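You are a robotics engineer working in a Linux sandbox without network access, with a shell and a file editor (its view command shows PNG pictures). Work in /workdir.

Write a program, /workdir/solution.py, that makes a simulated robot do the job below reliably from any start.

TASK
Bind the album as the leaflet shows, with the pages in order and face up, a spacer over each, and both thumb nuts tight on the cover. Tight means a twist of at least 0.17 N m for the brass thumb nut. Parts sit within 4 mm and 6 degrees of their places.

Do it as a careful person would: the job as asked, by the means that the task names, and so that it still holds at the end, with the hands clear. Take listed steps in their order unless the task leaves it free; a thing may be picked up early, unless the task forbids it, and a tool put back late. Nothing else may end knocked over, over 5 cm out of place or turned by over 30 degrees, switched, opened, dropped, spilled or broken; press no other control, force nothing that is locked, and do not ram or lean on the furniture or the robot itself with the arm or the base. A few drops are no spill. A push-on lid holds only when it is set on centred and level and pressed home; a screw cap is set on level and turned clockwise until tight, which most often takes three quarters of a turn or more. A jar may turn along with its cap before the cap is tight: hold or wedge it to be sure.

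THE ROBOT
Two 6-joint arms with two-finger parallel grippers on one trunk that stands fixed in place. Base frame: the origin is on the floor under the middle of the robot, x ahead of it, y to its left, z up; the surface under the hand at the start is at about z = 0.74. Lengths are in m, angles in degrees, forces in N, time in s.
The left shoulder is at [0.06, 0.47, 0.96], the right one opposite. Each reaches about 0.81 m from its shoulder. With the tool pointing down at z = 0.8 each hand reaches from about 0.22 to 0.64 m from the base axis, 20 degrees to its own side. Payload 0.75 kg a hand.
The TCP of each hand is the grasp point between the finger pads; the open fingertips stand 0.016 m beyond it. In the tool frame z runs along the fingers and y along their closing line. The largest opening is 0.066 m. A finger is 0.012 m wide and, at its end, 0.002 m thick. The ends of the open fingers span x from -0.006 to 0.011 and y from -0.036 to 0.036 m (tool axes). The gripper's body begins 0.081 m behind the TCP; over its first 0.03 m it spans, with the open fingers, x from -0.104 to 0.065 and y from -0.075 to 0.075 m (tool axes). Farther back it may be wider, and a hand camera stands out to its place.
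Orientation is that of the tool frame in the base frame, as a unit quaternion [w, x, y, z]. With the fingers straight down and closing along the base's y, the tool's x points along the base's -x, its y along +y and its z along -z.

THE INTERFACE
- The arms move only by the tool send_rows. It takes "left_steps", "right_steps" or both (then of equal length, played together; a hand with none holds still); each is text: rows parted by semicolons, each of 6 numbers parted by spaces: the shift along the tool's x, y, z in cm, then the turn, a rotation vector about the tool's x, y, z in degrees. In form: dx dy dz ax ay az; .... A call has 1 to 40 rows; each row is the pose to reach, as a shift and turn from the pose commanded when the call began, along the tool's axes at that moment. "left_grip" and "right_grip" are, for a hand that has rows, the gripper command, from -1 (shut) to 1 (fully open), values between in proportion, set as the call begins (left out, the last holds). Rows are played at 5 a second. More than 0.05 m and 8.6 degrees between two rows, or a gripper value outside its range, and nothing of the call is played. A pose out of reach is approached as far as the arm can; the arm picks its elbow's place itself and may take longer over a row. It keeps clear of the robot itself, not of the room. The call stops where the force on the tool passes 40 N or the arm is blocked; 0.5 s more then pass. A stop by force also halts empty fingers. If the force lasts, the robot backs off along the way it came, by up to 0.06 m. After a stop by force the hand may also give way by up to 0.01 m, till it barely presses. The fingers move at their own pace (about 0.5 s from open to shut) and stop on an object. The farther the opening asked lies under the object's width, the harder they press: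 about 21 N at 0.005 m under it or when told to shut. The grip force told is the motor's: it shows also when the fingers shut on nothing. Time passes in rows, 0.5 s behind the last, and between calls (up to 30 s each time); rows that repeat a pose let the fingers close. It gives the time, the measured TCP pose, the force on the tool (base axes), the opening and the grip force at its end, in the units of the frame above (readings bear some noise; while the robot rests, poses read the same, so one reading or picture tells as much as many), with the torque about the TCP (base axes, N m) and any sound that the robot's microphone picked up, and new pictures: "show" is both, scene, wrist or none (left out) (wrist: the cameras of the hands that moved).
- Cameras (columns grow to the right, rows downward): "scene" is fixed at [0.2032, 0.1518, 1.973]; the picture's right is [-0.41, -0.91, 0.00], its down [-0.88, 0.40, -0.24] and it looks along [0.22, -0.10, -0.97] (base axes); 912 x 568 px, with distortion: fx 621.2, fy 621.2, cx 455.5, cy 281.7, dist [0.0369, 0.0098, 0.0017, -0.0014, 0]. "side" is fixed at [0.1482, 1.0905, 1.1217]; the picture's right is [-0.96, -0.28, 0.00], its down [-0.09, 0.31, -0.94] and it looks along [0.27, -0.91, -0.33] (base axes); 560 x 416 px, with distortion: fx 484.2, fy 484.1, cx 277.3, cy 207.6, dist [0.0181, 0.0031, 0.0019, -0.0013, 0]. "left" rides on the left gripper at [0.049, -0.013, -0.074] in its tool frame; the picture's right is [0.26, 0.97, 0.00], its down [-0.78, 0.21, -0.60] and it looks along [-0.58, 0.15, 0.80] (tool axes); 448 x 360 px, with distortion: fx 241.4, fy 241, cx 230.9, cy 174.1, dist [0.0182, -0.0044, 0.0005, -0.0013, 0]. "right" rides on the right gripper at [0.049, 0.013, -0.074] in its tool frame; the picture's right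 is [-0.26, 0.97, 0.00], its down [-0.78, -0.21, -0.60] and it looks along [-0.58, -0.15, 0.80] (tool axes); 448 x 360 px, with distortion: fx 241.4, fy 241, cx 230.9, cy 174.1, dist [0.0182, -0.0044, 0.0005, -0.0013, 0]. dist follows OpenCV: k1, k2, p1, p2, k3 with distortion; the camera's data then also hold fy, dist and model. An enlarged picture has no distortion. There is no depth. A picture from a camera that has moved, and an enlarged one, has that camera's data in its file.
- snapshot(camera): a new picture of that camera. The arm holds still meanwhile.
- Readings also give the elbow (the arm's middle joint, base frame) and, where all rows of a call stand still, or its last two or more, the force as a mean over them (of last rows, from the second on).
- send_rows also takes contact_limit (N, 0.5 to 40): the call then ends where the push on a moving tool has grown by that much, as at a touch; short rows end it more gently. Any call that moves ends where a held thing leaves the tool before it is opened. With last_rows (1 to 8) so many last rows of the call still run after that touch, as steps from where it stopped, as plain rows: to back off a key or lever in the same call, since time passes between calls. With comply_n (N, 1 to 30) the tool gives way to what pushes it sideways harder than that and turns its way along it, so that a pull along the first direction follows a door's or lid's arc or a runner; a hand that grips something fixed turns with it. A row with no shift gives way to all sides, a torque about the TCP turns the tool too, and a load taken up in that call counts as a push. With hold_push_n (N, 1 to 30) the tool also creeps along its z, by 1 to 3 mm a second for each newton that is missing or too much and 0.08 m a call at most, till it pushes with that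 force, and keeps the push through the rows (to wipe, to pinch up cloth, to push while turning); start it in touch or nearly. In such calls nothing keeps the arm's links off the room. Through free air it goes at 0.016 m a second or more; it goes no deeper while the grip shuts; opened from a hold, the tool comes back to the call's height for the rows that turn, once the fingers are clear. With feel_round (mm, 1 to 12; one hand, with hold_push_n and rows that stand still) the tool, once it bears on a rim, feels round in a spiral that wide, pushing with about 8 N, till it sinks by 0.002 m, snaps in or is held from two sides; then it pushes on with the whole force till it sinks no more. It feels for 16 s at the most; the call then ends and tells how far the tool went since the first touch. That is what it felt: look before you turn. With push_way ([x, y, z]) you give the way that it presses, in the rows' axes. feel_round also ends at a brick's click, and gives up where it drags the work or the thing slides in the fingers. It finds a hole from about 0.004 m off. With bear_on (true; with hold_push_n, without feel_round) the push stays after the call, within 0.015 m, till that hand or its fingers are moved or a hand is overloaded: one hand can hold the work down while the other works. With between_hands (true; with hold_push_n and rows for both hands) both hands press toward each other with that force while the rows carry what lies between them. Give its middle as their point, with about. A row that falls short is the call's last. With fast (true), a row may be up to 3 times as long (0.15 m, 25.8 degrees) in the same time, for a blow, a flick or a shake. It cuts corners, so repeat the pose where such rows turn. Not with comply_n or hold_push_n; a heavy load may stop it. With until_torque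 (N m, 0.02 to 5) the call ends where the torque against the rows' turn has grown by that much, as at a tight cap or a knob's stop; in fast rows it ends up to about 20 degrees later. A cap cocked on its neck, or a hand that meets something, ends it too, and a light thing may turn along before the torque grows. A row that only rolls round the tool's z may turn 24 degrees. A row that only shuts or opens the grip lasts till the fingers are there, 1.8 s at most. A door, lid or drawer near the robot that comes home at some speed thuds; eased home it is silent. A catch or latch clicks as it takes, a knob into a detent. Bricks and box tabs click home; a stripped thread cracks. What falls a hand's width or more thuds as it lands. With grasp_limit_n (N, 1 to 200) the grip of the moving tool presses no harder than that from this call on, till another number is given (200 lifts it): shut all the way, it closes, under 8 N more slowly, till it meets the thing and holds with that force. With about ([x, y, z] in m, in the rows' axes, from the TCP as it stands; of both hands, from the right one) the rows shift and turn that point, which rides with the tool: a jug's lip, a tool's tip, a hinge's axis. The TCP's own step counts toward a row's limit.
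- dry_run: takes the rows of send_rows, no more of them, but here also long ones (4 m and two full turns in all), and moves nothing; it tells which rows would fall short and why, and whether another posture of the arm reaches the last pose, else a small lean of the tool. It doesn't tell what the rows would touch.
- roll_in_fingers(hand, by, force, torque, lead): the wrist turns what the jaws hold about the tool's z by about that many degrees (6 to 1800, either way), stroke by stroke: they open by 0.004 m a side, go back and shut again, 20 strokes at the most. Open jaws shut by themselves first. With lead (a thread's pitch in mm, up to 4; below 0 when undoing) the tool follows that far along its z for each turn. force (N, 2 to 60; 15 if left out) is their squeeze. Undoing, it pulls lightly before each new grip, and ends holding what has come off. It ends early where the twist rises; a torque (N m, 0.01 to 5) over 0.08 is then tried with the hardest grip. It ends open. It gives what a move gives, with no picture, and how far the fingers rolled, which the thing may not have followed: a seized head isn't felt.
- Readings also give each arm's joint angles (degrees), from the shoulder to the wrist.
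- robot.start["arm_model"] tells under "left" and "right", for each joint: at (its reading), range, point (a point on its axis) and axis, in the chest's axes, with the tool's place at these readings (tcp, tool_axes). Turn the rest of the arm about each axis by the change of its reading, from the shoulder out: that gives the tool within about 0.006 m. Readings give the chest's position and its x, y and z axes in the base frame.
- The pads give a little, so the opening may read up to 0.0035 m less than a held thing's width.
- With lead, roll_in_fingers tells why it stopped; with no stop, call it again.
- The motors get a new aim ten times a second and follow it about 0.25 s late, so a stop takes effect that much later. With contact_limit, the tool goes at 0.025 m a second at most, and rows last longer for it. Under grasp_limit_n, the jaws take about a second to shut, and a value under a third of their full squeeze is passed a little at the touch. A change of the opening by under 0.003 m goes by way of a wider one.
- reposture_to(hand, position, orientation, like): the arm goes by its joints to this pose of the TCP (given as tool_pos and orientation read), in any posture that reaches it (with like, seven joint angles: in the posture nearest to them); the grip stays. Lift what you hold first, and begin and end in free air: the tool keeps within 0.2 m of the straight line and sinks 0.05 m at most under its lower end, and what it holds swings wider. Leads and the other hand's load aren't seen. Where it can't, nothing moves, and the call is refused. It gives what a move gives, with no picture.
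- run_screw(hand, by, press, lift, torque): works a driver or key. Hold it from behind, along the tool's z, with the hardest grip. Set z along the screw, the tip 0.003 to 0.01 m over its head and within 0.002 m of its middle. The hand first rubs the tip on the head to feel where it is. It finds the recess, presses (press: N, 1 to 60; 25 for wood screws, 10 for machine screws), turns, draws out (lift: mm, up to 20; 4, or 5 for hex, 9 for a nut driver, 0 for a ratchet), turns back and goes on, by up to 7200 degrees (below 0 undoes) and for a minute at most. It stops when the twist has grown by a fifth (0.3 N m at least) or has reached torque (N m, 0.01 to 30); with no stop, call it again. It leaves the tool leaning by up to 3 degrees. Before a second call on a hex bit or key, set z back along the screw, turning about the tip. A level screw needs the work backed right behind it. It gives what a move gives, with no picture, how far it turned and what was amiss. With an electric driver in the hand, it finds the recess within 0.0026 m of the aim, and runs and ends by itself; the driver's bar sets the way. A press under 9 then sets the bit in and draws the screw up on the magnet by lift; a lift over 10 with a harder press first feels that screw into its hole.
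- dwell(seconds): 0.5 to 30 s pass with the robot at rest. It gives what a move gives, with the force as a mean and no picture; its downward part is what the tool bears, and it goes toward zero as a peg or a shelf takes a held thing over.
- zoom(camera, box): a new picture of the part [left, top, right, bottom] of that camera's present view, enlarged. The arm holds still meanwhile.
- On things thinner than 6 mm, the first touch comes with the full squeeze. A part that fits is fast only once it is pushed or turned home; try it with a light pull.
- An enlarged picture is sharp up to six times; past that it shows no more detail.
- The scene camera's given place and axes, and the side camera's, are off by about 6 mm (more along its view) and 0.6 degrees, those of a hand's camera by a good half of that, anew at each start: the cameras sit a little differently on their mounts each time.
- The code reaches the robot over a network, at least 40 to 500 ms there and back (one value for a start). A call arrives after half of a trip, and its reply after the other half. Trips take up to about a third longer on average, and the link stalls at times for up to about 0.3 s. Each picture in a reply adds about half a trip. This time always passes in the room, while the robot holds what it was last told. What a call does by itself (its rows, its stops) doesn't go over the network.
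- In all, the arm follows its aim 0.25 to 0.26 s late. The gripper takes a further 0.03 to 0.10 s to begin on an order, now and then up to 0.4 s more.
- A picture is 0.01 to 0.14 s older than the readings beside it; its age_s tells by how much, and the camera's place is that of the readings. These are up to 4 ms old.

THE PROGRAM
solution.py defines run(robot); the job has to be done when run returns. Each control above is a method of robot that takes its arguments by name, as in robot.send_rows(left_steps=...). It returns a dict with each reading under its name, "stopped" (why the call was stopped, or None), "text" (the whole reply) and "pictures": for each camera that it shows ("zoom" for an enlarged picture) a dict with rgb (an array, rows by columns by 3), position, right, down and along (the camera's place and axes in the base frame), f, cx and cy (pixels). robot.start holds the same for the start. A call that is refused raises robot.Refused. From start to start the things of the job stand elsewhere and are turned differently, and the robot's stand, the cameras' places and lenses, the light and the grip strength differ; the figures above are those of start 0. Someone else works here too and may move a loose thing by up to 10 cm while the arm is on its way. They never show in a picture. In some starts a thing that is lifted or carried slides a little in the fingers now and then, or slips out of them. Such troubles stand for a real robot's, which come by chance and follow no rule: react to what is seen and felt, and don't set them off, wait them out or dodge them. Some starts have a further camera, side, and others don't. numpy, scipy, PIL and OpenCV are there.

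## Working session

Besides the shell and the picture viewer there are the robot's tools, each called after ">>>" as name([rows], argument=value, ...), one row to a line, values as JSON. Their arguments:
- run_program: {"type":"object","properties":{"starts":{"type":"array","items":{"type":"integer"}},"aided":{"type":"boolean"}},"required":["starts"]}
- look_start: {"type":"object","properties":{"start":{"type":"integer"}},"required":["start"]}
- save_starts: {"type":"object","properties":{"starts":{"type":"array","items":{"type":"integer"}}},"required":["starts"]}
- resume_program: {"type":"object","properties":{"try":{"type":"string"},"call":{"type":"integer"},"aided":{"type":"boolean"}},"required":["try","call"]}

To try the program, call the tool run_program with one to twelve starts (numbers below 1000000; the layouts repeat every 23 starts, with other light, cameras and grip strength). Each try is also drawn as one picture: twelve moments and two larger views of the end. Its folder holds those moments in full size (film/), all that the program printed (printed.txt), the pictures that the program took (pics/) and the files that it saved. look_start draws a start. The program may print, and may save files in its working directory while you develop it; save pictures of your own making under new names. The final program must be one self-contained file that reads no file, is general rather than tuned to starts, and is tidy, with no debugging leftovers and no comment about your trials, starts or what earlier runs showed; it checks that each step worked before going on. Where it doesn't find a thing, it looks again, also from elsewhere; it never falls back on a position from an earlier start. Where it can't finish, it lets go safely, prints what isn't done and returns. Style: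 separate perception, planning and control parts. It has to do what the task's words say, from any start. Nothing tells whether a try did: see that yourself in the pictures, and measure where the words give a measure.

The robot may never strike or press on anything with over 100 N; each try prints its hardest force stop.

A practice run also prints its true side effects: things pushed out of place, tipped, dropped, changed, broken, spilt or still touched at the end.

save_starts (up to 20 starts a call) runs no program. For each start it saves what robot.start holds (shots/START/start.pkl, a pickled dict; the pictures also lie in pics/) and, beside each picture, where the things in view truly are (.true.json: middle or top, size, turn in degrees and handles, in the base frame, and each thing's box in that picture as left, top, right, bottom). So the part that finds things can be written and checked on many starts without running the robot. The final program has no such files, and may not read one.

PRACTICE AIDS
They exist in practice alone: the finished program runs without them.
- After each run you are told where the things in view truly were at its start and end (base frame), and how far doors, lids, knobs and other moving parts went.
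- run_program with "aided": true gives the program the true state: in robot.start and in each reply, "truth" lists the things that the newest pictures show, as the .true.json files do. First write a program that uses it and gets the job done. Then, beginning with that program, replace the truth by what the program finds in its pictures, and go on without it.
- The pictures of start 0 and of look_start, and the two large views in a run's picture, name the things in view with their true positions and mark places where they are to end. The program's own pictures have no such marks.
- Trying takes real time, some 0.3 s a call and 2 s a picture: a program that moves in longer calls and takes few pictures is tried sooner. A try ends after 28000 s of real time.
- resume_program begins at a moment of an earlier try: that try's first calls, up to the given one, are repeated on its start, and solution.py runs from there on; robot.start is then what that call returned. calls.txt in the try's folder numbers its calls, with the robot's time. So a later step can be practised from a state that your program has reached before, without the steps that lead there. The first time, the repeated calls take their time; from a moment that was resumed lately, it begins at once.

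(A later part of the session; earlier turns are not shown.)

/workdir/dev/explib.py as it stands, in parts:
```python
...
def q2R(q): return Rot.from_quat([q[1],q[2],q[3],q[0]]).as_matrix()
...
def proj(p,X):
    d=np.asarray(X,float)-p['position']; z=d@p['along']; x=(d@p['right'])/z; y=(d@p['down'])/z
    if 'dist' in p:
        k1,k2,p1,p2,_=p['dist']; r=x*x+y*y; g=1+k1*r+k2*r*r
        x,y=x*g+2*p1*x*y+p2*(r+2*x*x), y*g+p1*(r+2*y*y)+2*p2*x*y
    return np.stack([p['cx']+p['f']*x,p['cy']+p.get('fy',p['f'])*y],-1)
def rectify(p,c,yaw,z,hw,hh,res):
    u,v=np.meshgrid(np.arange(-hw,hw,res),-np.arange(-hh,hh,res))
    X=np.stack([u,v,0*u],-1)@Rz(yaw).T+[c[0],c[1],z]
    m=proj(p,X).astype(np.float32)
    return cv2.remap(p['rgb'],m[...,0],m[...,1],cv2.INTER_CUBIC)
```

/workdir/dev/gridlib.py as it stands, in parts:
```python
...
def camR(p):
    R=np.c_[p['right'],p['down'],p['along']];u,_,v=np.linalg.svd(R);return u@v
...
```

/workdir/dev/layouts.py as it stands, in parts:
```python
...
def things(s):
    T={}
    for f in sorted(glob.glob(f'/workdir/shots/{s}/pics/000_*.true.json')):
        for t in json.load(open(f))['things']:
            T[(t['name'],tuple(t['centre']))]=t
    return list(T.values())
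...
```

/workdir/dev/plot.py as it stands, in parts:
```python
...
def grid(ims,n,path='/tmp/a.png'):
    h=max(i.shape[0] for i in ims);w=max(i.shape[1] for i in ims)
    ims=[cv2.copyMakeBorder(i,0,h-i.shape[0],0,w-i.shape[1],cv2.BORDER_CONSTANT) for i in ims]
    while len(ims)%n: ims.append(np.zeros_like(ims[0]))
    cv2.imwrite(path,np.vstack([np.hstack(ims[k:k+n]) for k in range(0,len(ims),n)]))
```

View /tmp/a.png

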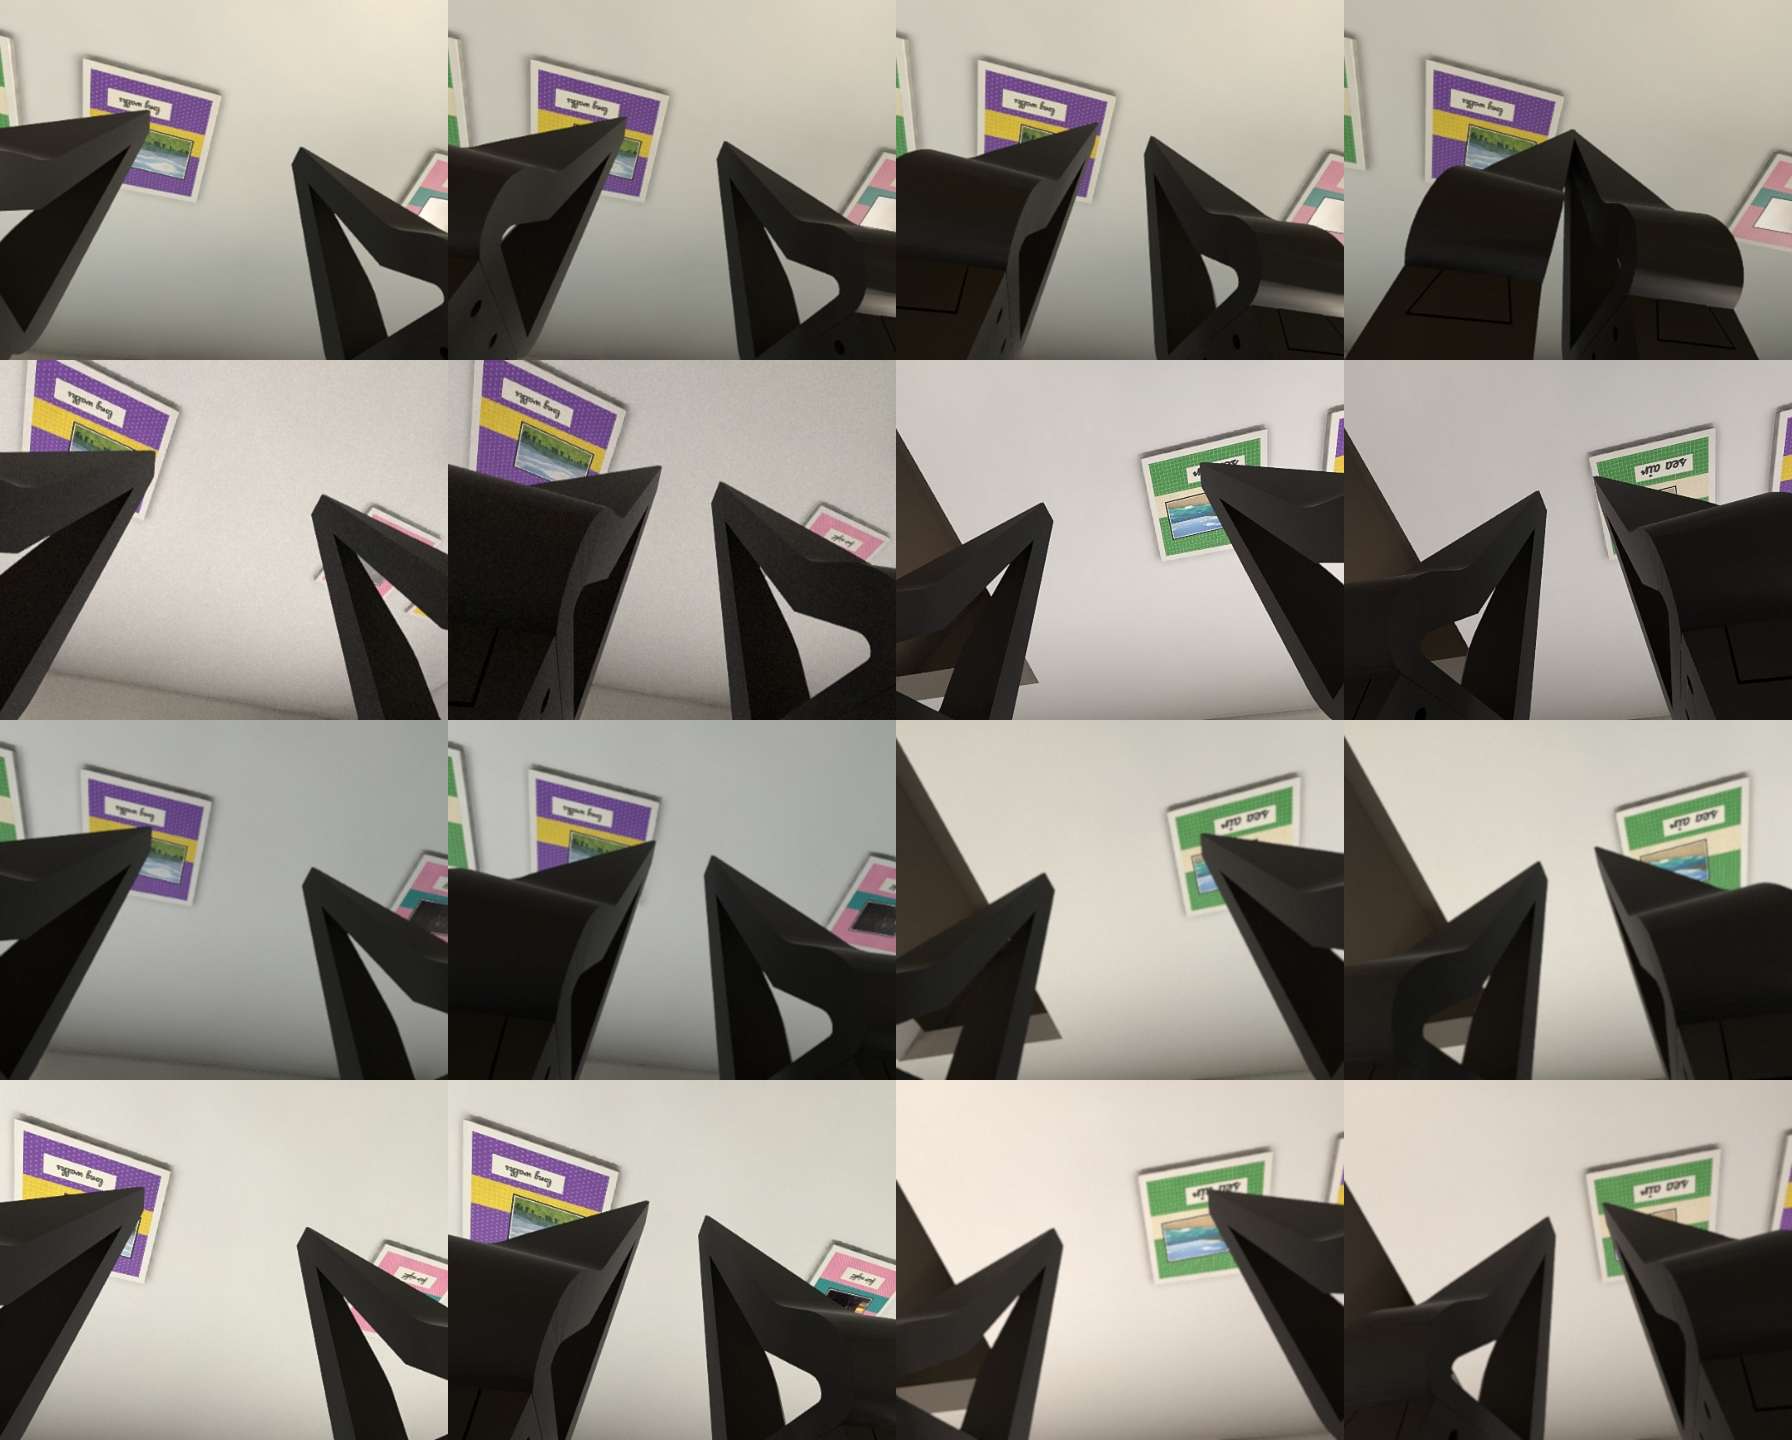

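```bash
cd /workdir/dev && cat > a14.py <<'EOF'
from explib import *
from gridlib import camR
from plot import *
ims=[]
for s in (0,5,9,12):
    L=pickle.load(open(f'../runs/012_start{s}/log.pkl','rb'))
    F=[(sd,r) for tag,sd,p,R,r in L if tag=='finger']; Z=[r['pictures']['zoom'] for tag,sd,p,R,r in L if tag=='fzoom']
    for k in (0,4):
        sd,r=F[k];p=r['pictures'][sd];R=q2R(r[sd+'_orientation']);T=np.array(r[sd+'_tool_pos'])
        print(s,sd,np.round(R.T@(p['position']-T)*1000,1),np.round(Rot.from_matrix(R.T@camR(p)).as_euler('ZYX',degrees=True),2),p['f'],p['fy'],p['cx'],p['cy'],p['dist'])
    for k in (0,2,4) if s in (0,5) else ():
        sd,r=F[k];R=q2R(r[sd+'_orientation']);T=np.array(r[sd+'_tool_pos']);z=Z[k]
        im=cv2.resize((255*(z['rgb'][...,::-1]/255.)**0.5).astype(np.uint8),None,fx=1.4,fy=1.4)
        o=r[sd+'_opening']/2
        for y in(-o,o):
            for x in(-0.006,0,0.006,0.011):
                u=proj(z,T+R@[x,y,0.016]);cv2.circle(im,tuple(int(v*1.4) for v in u),2,(0,0,255),-1)
        ims.append(im)
grid(ims,3)
EOF
python a14.py
```

```text
0 left [ 48.8 -12.4 -73.5] [ 75.13   0.11 -36.62] 241.4 241.0 230.9 174.1 [ 0.0182 -0.0044  0.0005 -0.0013  0.    ]
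0 right [ 49.   13.2 -73.9] [ 1.048e+02  1.000e-02 -3.663e+01] 241.4 241.0 230.9 174.1 [ 0.0182 -0.0044  0.0005 -0.0013  0.    ]
5 left [ 48.7 -13.2 -73.1] [ 75.18  -0.09 -36.65] 241.4 241.0 230.9 174.1 [ 0.0182 -0.0044  0.0005 -0.0013  0.    ]
5 right [ 49.   13.  -73.3] [ 1.0484e+02 -3.0000e-02 -3.6690e+01] 241.4 241.0 230.9 174.1 [ 0.0182 -0.0044  0.0005 -0.0013  0.    ]
9 left [ 48.7 -12.6 -73.2] [ 7.518e+01 -7.000e-02 -3.661e+01] 241.4 241.0 230.9 174.1 [ 0.0182 -0.0044  0.0005 -0.0013  0.    ]
9 right [ 49.2  13.6 -73.9] [ 1.048e+02 -1.000e-01 -3.661e+01] 241.4 241.0 230.9 174.1 [ 0.0182 -0.0044  0.0005 -0.0013  0.    ]
12 left [ 48.9 -13.7 -74.1] [ 7.517e+01  7.000e-02 -3.668e+01] 241.4 241.0 230.9 174.1 [ 0.0182 -0.0044  0.0005 -0.0013  0.    ]
12 right [ 49.   12.5 -73.5] [104.93   0.11 -36.63] 241.4 241.0 230.9 174.1 [ 0.0182 -0.0044  0.0005 -0.0013  0.    ]
```

View /tmp/a.png

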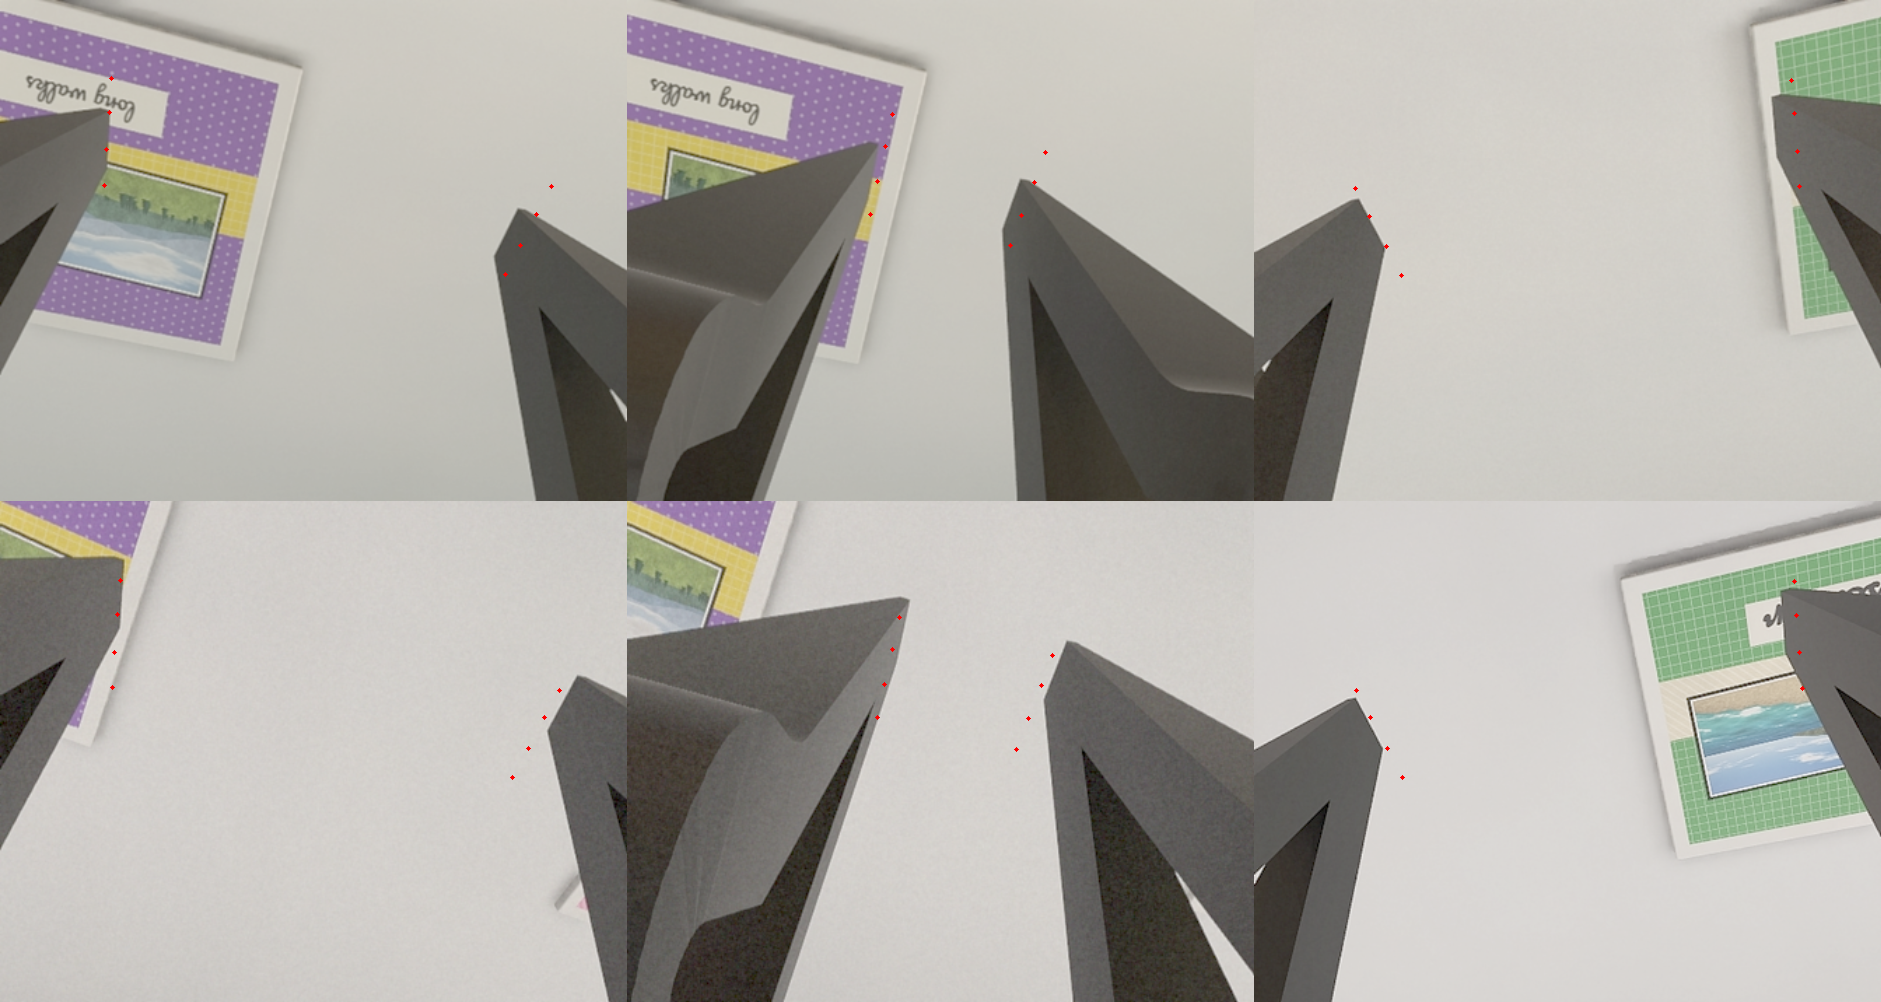

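```bash
cd /workdir/dev && cat > a15.py <<'EOF'
from explib import *
from scipy.optimize import least_squares
from scipy.ndimage import map_coordinates as mc
from plot import *
D=[]
for i,s in enumerate((0,5,9,12)):
    L=pickle.load(open(f'../runs/012_start{s}/log.pkl','rb'))
    F=[(sd,r) for tag,sd,p,R,r in L if tag=='finger']; Z=[r['pictures']['zoom'] for tag,sd,p,R,r in L if tag=='fzoom']
    for k in (0,1,2,4,5,6):
        sd,r=F[k];D.append((2*i+k//4,sd,r[sd+'_opening'],Z[k]))
def nominal(sd):
    m=1 if sd=='left' else -1
    return Rot.from_euler('ZYX',[90-14.85*m,0,-36.65],degrees=True).as_matrix(),np.array([0.049,-0.013*m,-0.0736])
def model(P,o):
    xa,xb,dy,sl,tx,ty,th=P
    X=[];T=[]
    for m in(1,-1):
        y=m*(o/2+dy*1e-3);A=np.array([xa*1e-3,y,.016]);B=np.array([xb*1e-3,y,.016]);A2=A+[0,m*th*1e-3,0]
        for p,d,a,b,n,sg in((A,B-A,.2,.8,8,m),(B,np.array([sl,0,-1])*1e-3,2,20,12,m),(A2,np.array([tx,m*ty,-1])*1e-3,2,14,10,-m)):
            X+=[p+d*t for t in np.linspace(a,b,n)];T+=[sg*d/np.linalg.norm(d)]*n
    return np.array(X),np.array(T)
def pr(z,sd,e,X):
    R,c=nominal(sd);R=R@Rot.from_rotvec(e[3:],degrees=True).as_matrix();Y=(X-c-e[:3]*1e-3)@R
    return Y[:,:2]/Y[:,2:]*z['f']+[z['cx'],z['cy']]
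P=np.array([7.5,-2.5,0,-0.55,0.1,0.5,1.]);E=np.zeros((8,6))
def meas(d,reach):
    i,sd,o,z=d;X,T=model(P,o);u=pr(z,sd,E[i],X);t=pr(z,sd,E[i],X+T*1e-4)-u;t/=np.linalg.norm(t,axis=1)[:,None];n=np.c_[t[:,1],-t[:,0]]
    g=cv2.GaussianBlur(np.minimum(z['rgb'].max(2),140).astype(np.float32),(0,0),1);s=np.arange(-reach,reach+.1,.25)
    S=u[:,None]+n[:,None]*s[:,None];v=mc(g,[S[...,1],S[...,0]],order=3,mode='nearest');G=abs(np.gradient(v,axis=1));k=G.argmax(1)
    return u+n*s[k][:,None],n,G.max(1)>2
for reach in(30,20,10,5,3,3):
    M=[meas(d,reach) for d in D]
    def res(x):
        r=[]
        for d,(u,n,ok) in zip(D,M): r.append((((pr(d[3],d[1],x[7+6*d[0]:13+6*d[0]],model(x[:7],d[2])[0])-u)*n).sum(1))[ok])
        return np.concatenate(r+[(x[7:].reshape(8,6)/[2,2,2,.2,.2,.2]).ravel()*.5])
    o=least_squares(res,np.r_[P,E.ravel()],loss='soft_l1',f_scale=reach/8,max_nfev=12);P=o.x[:7];E=o.x[7:].reshape(8,6)
    print(reach,np.round(P,3),np.median(abs(o.fun)))
print(np.round(E,2))
ims=[]
for d in D[:12:2]:
    im=d[3]['rgb'][...,::-1].copy()
    for u in pr(d[3],d[1],E[d[0]],model(P,d[2])[0]): cv2.circle(im,tuple(int(round(v)) for v in u),1,(0,0,255),-1)
    ims.append(im)
grid(ims,3)
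EOF
python a15.py
cat > a16.py <<'EOF'
from explib import *
from layouts import things
from plot import *
ims=[]
for s in range(0,23,2):
    st=pickle.load(open(f'../shots/{s}/start.pkl','rb'));p=st['pictures']['scene']
    row=[]
    T=sorted(things(s),key=lambda t:t['name'])
    seen=set()
    for t in T:
        if t['name'] in seen or 'leaf' in t['name']:continue
        seen.add(t['name']);row.append(rectify(p,t['centre'],t['yaw'],0.744,0.1,0.075,0.0012)[...,::-1])
    while len(row)<9: row.append(row[0]*0)
    ims+=row[:9]
grid(ims,9,'/tmp/b.png')
EOF
python a16.py
```

```text
30 [ 6.421 -3.663  0.809  0.051  0.3    0.277 -0.946] 0.9724252775490463
20 [ 7.077 -3.344  0.612 -0.092  0.229  0.453 -1.621] 0.6284946641018869
10 [ 6.407 -3.984  0.5   -0.129  0.234  0.387  0.053] 0.4679618656420734
5 [ 6.314 -4.141  0.507 -0.125  0.233  0.364  0.425] 0.35499682626851725
3 [ 6.431 -3.969  0.488 -0.127  0.235  0.355  0.586] 0.2976002006094531
3 [ 6.435 -3.973  0.484 -0.127  0.233  0.358  0.575] 0.26683685800005935
[[ 3.19  3.93 -7.04  0.2  -1.04 -0.19]
 [-0.15  0.11 -6.1   0.08  1.31  0.44]
 [-1.62  1.39  8.61 -0.1  -0.85 -6.18]
 [-1.79 -1.69 -4.1   0.28  1.74  0.76]
 [-0.74  1.74 -0.8   0.01 -0.99 -0.51]
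 [ 1.35  0.51 -1.67  0.32  0.83  0.84]
 [-0.49  3.54  0.26 -0.09 -0.63 -0.15]
 [ 1.88 -2.86 -3.75  0.06  0.81  0.57]]
```

View /tmp/a.png

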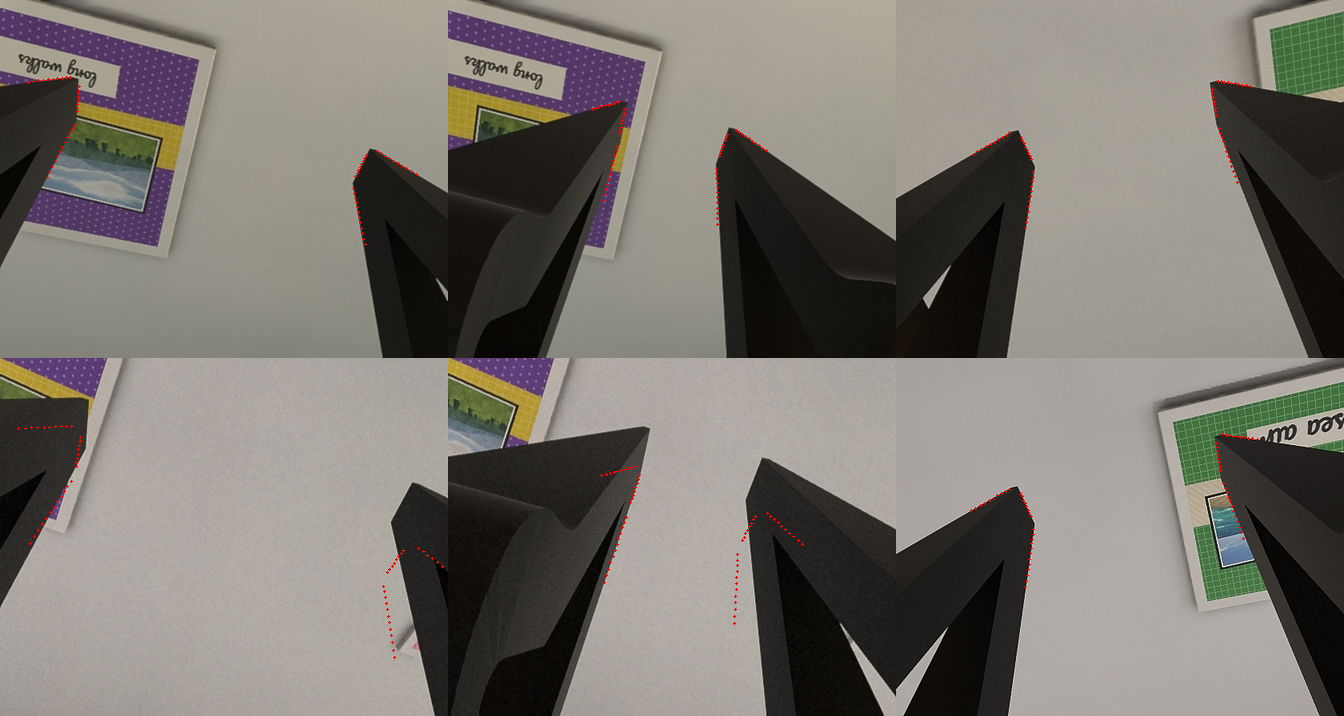

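View /tmp/b.png

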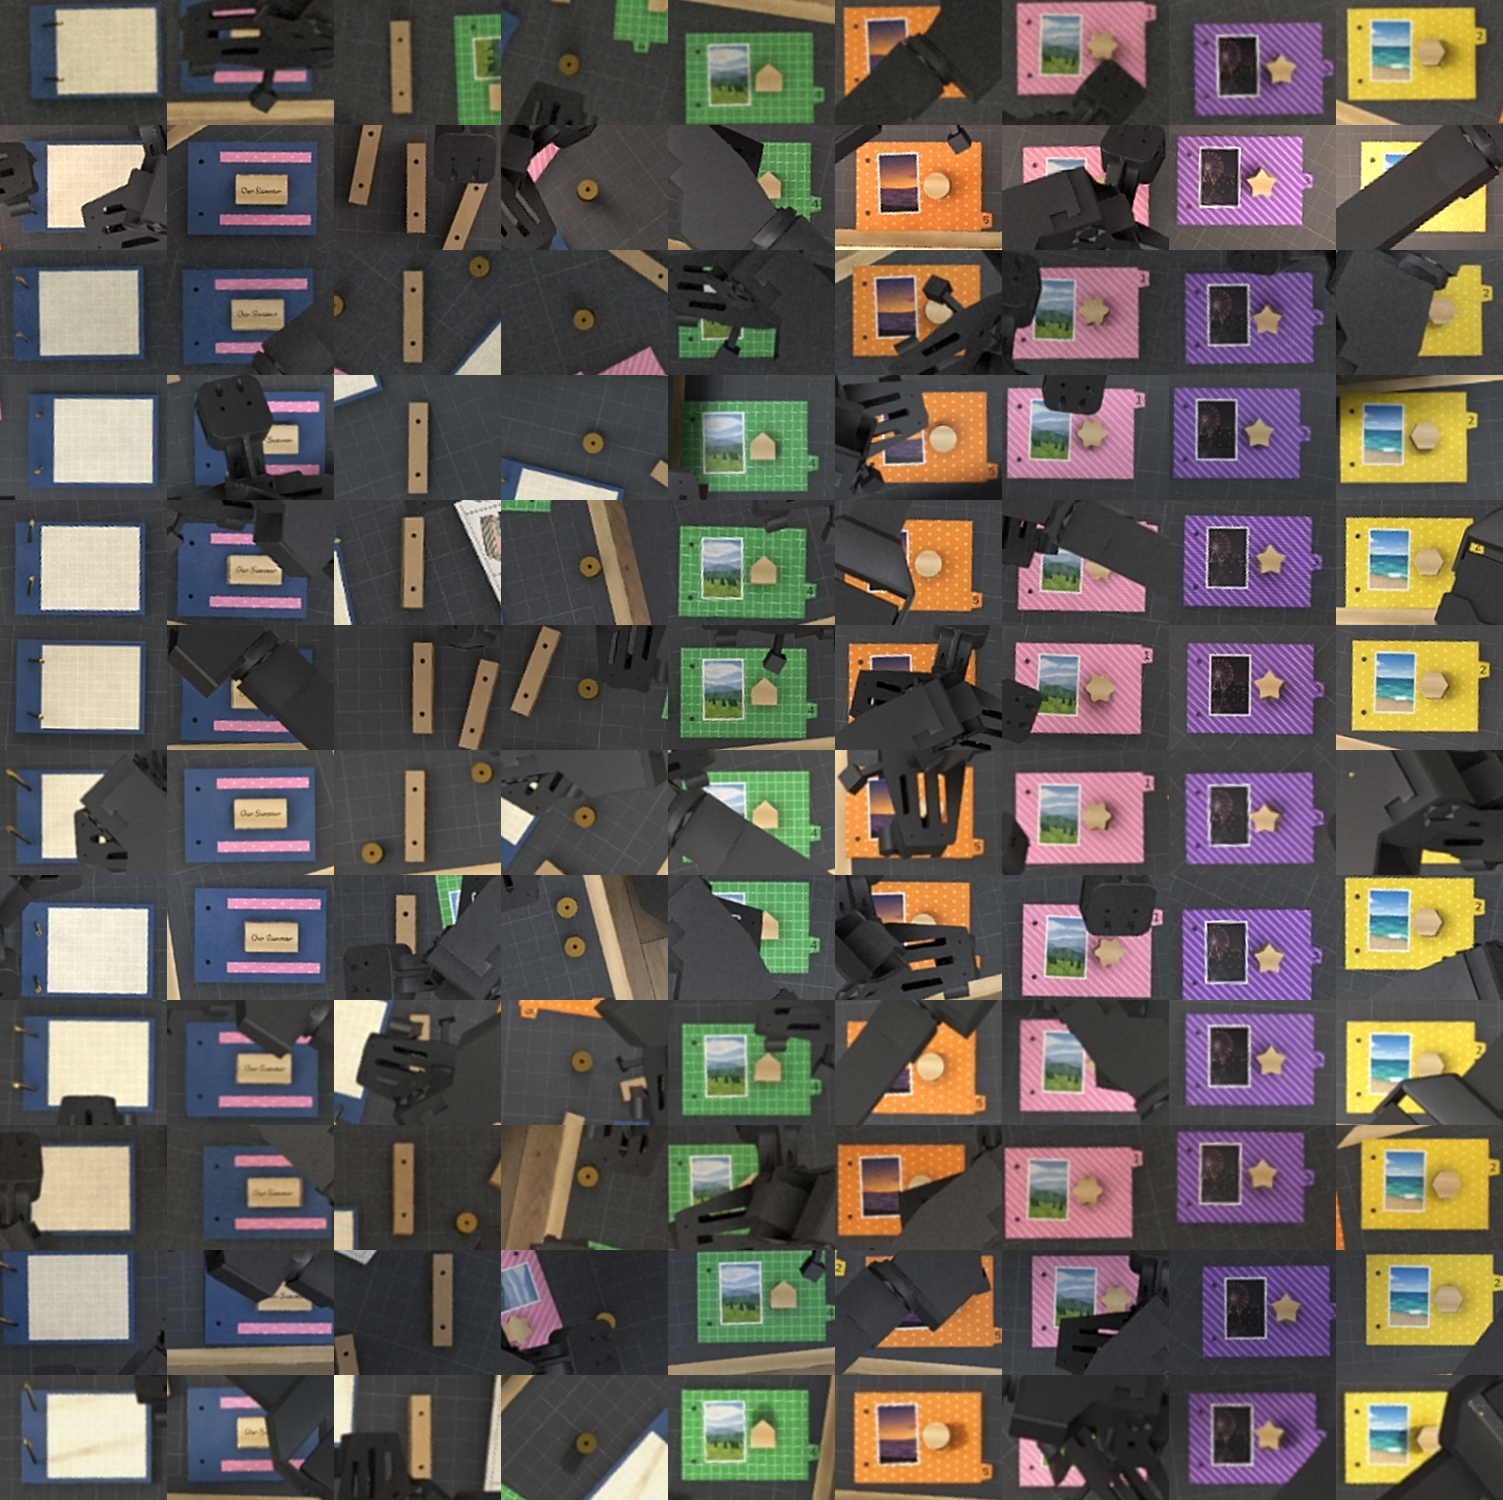

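```bash
cd /workdir/dev && python - <<'EOF'
import re
s=open('a15.py').read()
s=s.replace("""    xa,xb,dy,sl,tx,ty,th=P
    X=[];T=[]
    for m in(1,-1):
""","""    X=[];T=[]
    for m in(1,-1):
        xa,xb,dy,sl,tx,ty,th,dz=P[:8]+m*P[8:]
""").replace("A=np.array([xa*1e-3,y,.016]);B=np.array([xb*1e-3,y,.016])","A=np.array([xa*1e-3,y,.016]);B=np.array([xb*1e-3,y,.016+dz*1e-3])")
s=s.replace("P=np.array([7.5,-2.5,0,-0.55,0.1,0.5,1.])","P=np.r_[6.4,-4,0.5,-0.127,0.233,0.358,.6,0,np.zeros(8)]")
s=s.replace("x[7+6*d[0]:13+6*d[0]],model(x[:7]","x[16+6*d[0]:22+6*d[0]],model(x[:16]").replace("[(x[7:].reshape(8,6)/[2,2,2,.2,.2,.2]).ravel()*.5]","[(x[16:].reshape(8,6)/[2,2,2,.2,.2,.2]).ravel()*2,x[8:16]*0.5]").replace("P=o.x[:7];E=o.x[7:]","P=o.x[:16];E=o.x[16:]")
s=s.replace("for reach in(30,20,10,5,3,3):","""import itertools
for i in range(8):
    best=[]
    ds=[d for d in D if d[0]==i]
    gs=[cv2.GaussianBlur(np.minimum(d[3]['rgb'].max(2),110).astype(np.float32),(0,0),2) for d in ds]
    d=ds[0];X,T=model(P,d[2]);u=pr(d[3],d[1],E[i],X);t=pr(d[3],d[1],E[i],X+T*1e-4)-u;t/=np.linalg.norm(t,axis=1)[:,None];n=np.c_[t[:,1],-t[:,0]]
    for e in itertools.product(np.arange(-8,8.1,.7),np.arange(-8,8.1,.7),np.arange(-8,8.1,2)):
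        u=pr(d[3],d[1],np.r_[e,0,0,0],X);f=lambda v:mc(gs[0],v.T[::-1],order=1,mode='nearest')
        best.append((abs(f(u+3*n)-f(u-3*n)).sum(),e))
    E[i,:3]=max(best)[1]
print(E[:,:3])
for reach in(8,5,3,3):""")
open('a15.py','w').write(s)
EOF
python a15.py
```

```text
[[ 2.5  1.8 -6. ]
 [-0.3  2.5 -6. ]
 [-8.  -1.   0. ]
 [-2.4  1.8 -4. ]
 [-1.   0.4  0. ]
 [ 1.1  1.8  0. ]
 [-1.   2.5  0. ]
 [ 1.8 -1.  -4. ]]
8 [ 6.463e+00 -3.923e+00  4.810e-01 -1.500e-01  2.050e-01  4.290e-01
  6.630e-01 -1.700e-02  2.900e-02  6.000e-03  4.600e-02 -3.000e-03
  2.000e-03 -3.000e-03  5.000e-03  5.300e-02] 0.4761680439721061
5 [ 6.725e+00 -3.656e+00  4.480e-01 -1.350e-01  2.280e-01  3.730e-01
  6.190e-01  4.000e-03  5.300e-02 -1.000e-02 -8.070e-01 -4.000e-03
 -6.000e-03  1.600e-02 -1.620e-01 -6.500e-02] 0.3158118565295696
3 [ 7.057e+00 -3.299e+00  4.020e-01 -1.330e-01  2.240e-01  3.800e-01
  7.280e-01  9.000e-02  5.300e-02 -4.600e-02 -9.890e-01 -2.000e-03
 -7.000e-03  1.800e-02 -1.820e-01  5.800e-02] 0.28467255123305046
3 [ 7.071e+00 -3.284e+00  3.940e-01 -1.340e-01  2.230e-01  3.840e-01
  7.250e-01  7.600e-02  5.400e-02 -3.300e-02 -9.370e-01 -2.000e-03
 -7.000e-03  1.700e-02 -1.680e-01  5.300e-02] 0.263563913807902
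[[ 3.59  1.71 -6.41  0.04 -0.4  -0.08]
 [ 0.21 -0.02 -5.58  0.02  0.87  0.34]
 [-6.94 -0.08  0.4  -0.01 -1.03 -0.42]
 [-1.24 -1.64 -3.29  0.02  1.22  0.63]
 [-0.49 -0.07 -0.31  0.01 -0.49 -0.37]
 [ 1.99  0.58 -0.98  0.04  0.32  0.78]
 [-0.36  1.74  0.68 -0.01 -0.12 -0.02]
 [ 2.23 -3.1  -3.24  0.02  0.41  0.5 ]]
```

View /tmp/a.png

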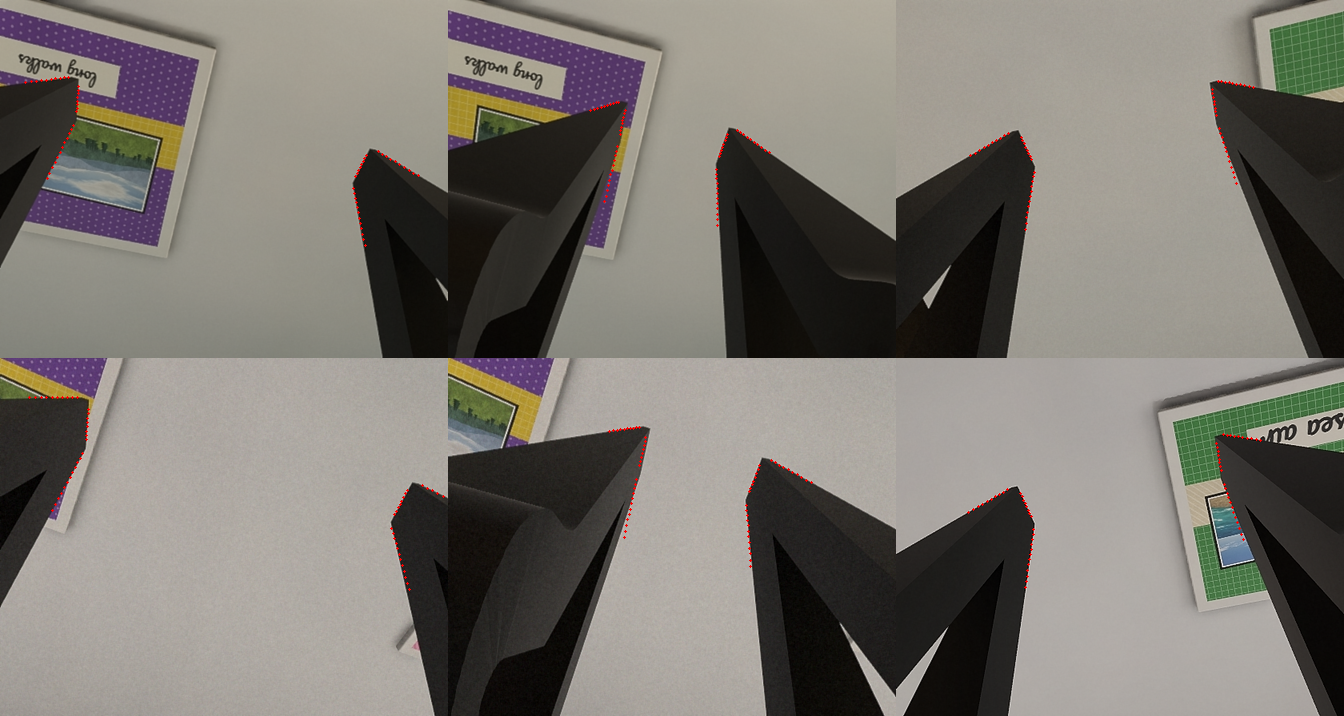

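```bash
cd /workdir/dev && sed -i 's/B=np.array(\[xb\*1e-3,y,.016+dz\*1e-3\])/B=np.array([xb*1e-3,y,.016])/; s/np.array(\[sl,0,-1\])/np.array([sl,m*dz,-1])/; s/x\[8:16\]\*0.5/x[8:16]*500/; s/for reach in(8,5,3,3)/for reach in(8,5,4,3,2,2)/' a15.py && python a15.py | tail -12
```

```text
  0.000e+00  0.000e+00  0.000e+00  0.000e+00] 0.22562011884880373
2 [ 7.549e+00 -2.259e+00  9.000e-03 -3.490e-01  2.020e-01  4.310e-01
  1.931e+00  9.500e-02  0.000e+00 -0.000e+00 -0.000e+00 -1.000e-03
  1.000e-03  0.000e+00  0.000e+00  0.000e+00] 0.2333906835136753
[[ 3.81  1.86 -5.17 -0.    0.    0.1 ]
 [ 0.08  2.64 -4.23  0.   -0.01 -0.02]
 [-7.14 -0.84  1.71 -0.   -0.05 -0.08]
 [-1.47  1.36 -1.89  0.    0.12  0.21]
 [-0.36 -0.04  0.91  0.    0.02 -0.09]
 [ 2.13  2.06  0.5   0.03 -0.    0.43]
 [-0.13  1.98  1.89 -0.04  0.26  0.19]
 [ 2.34 -1.35 -1.92  0.01 -0.01  0.19]]
```

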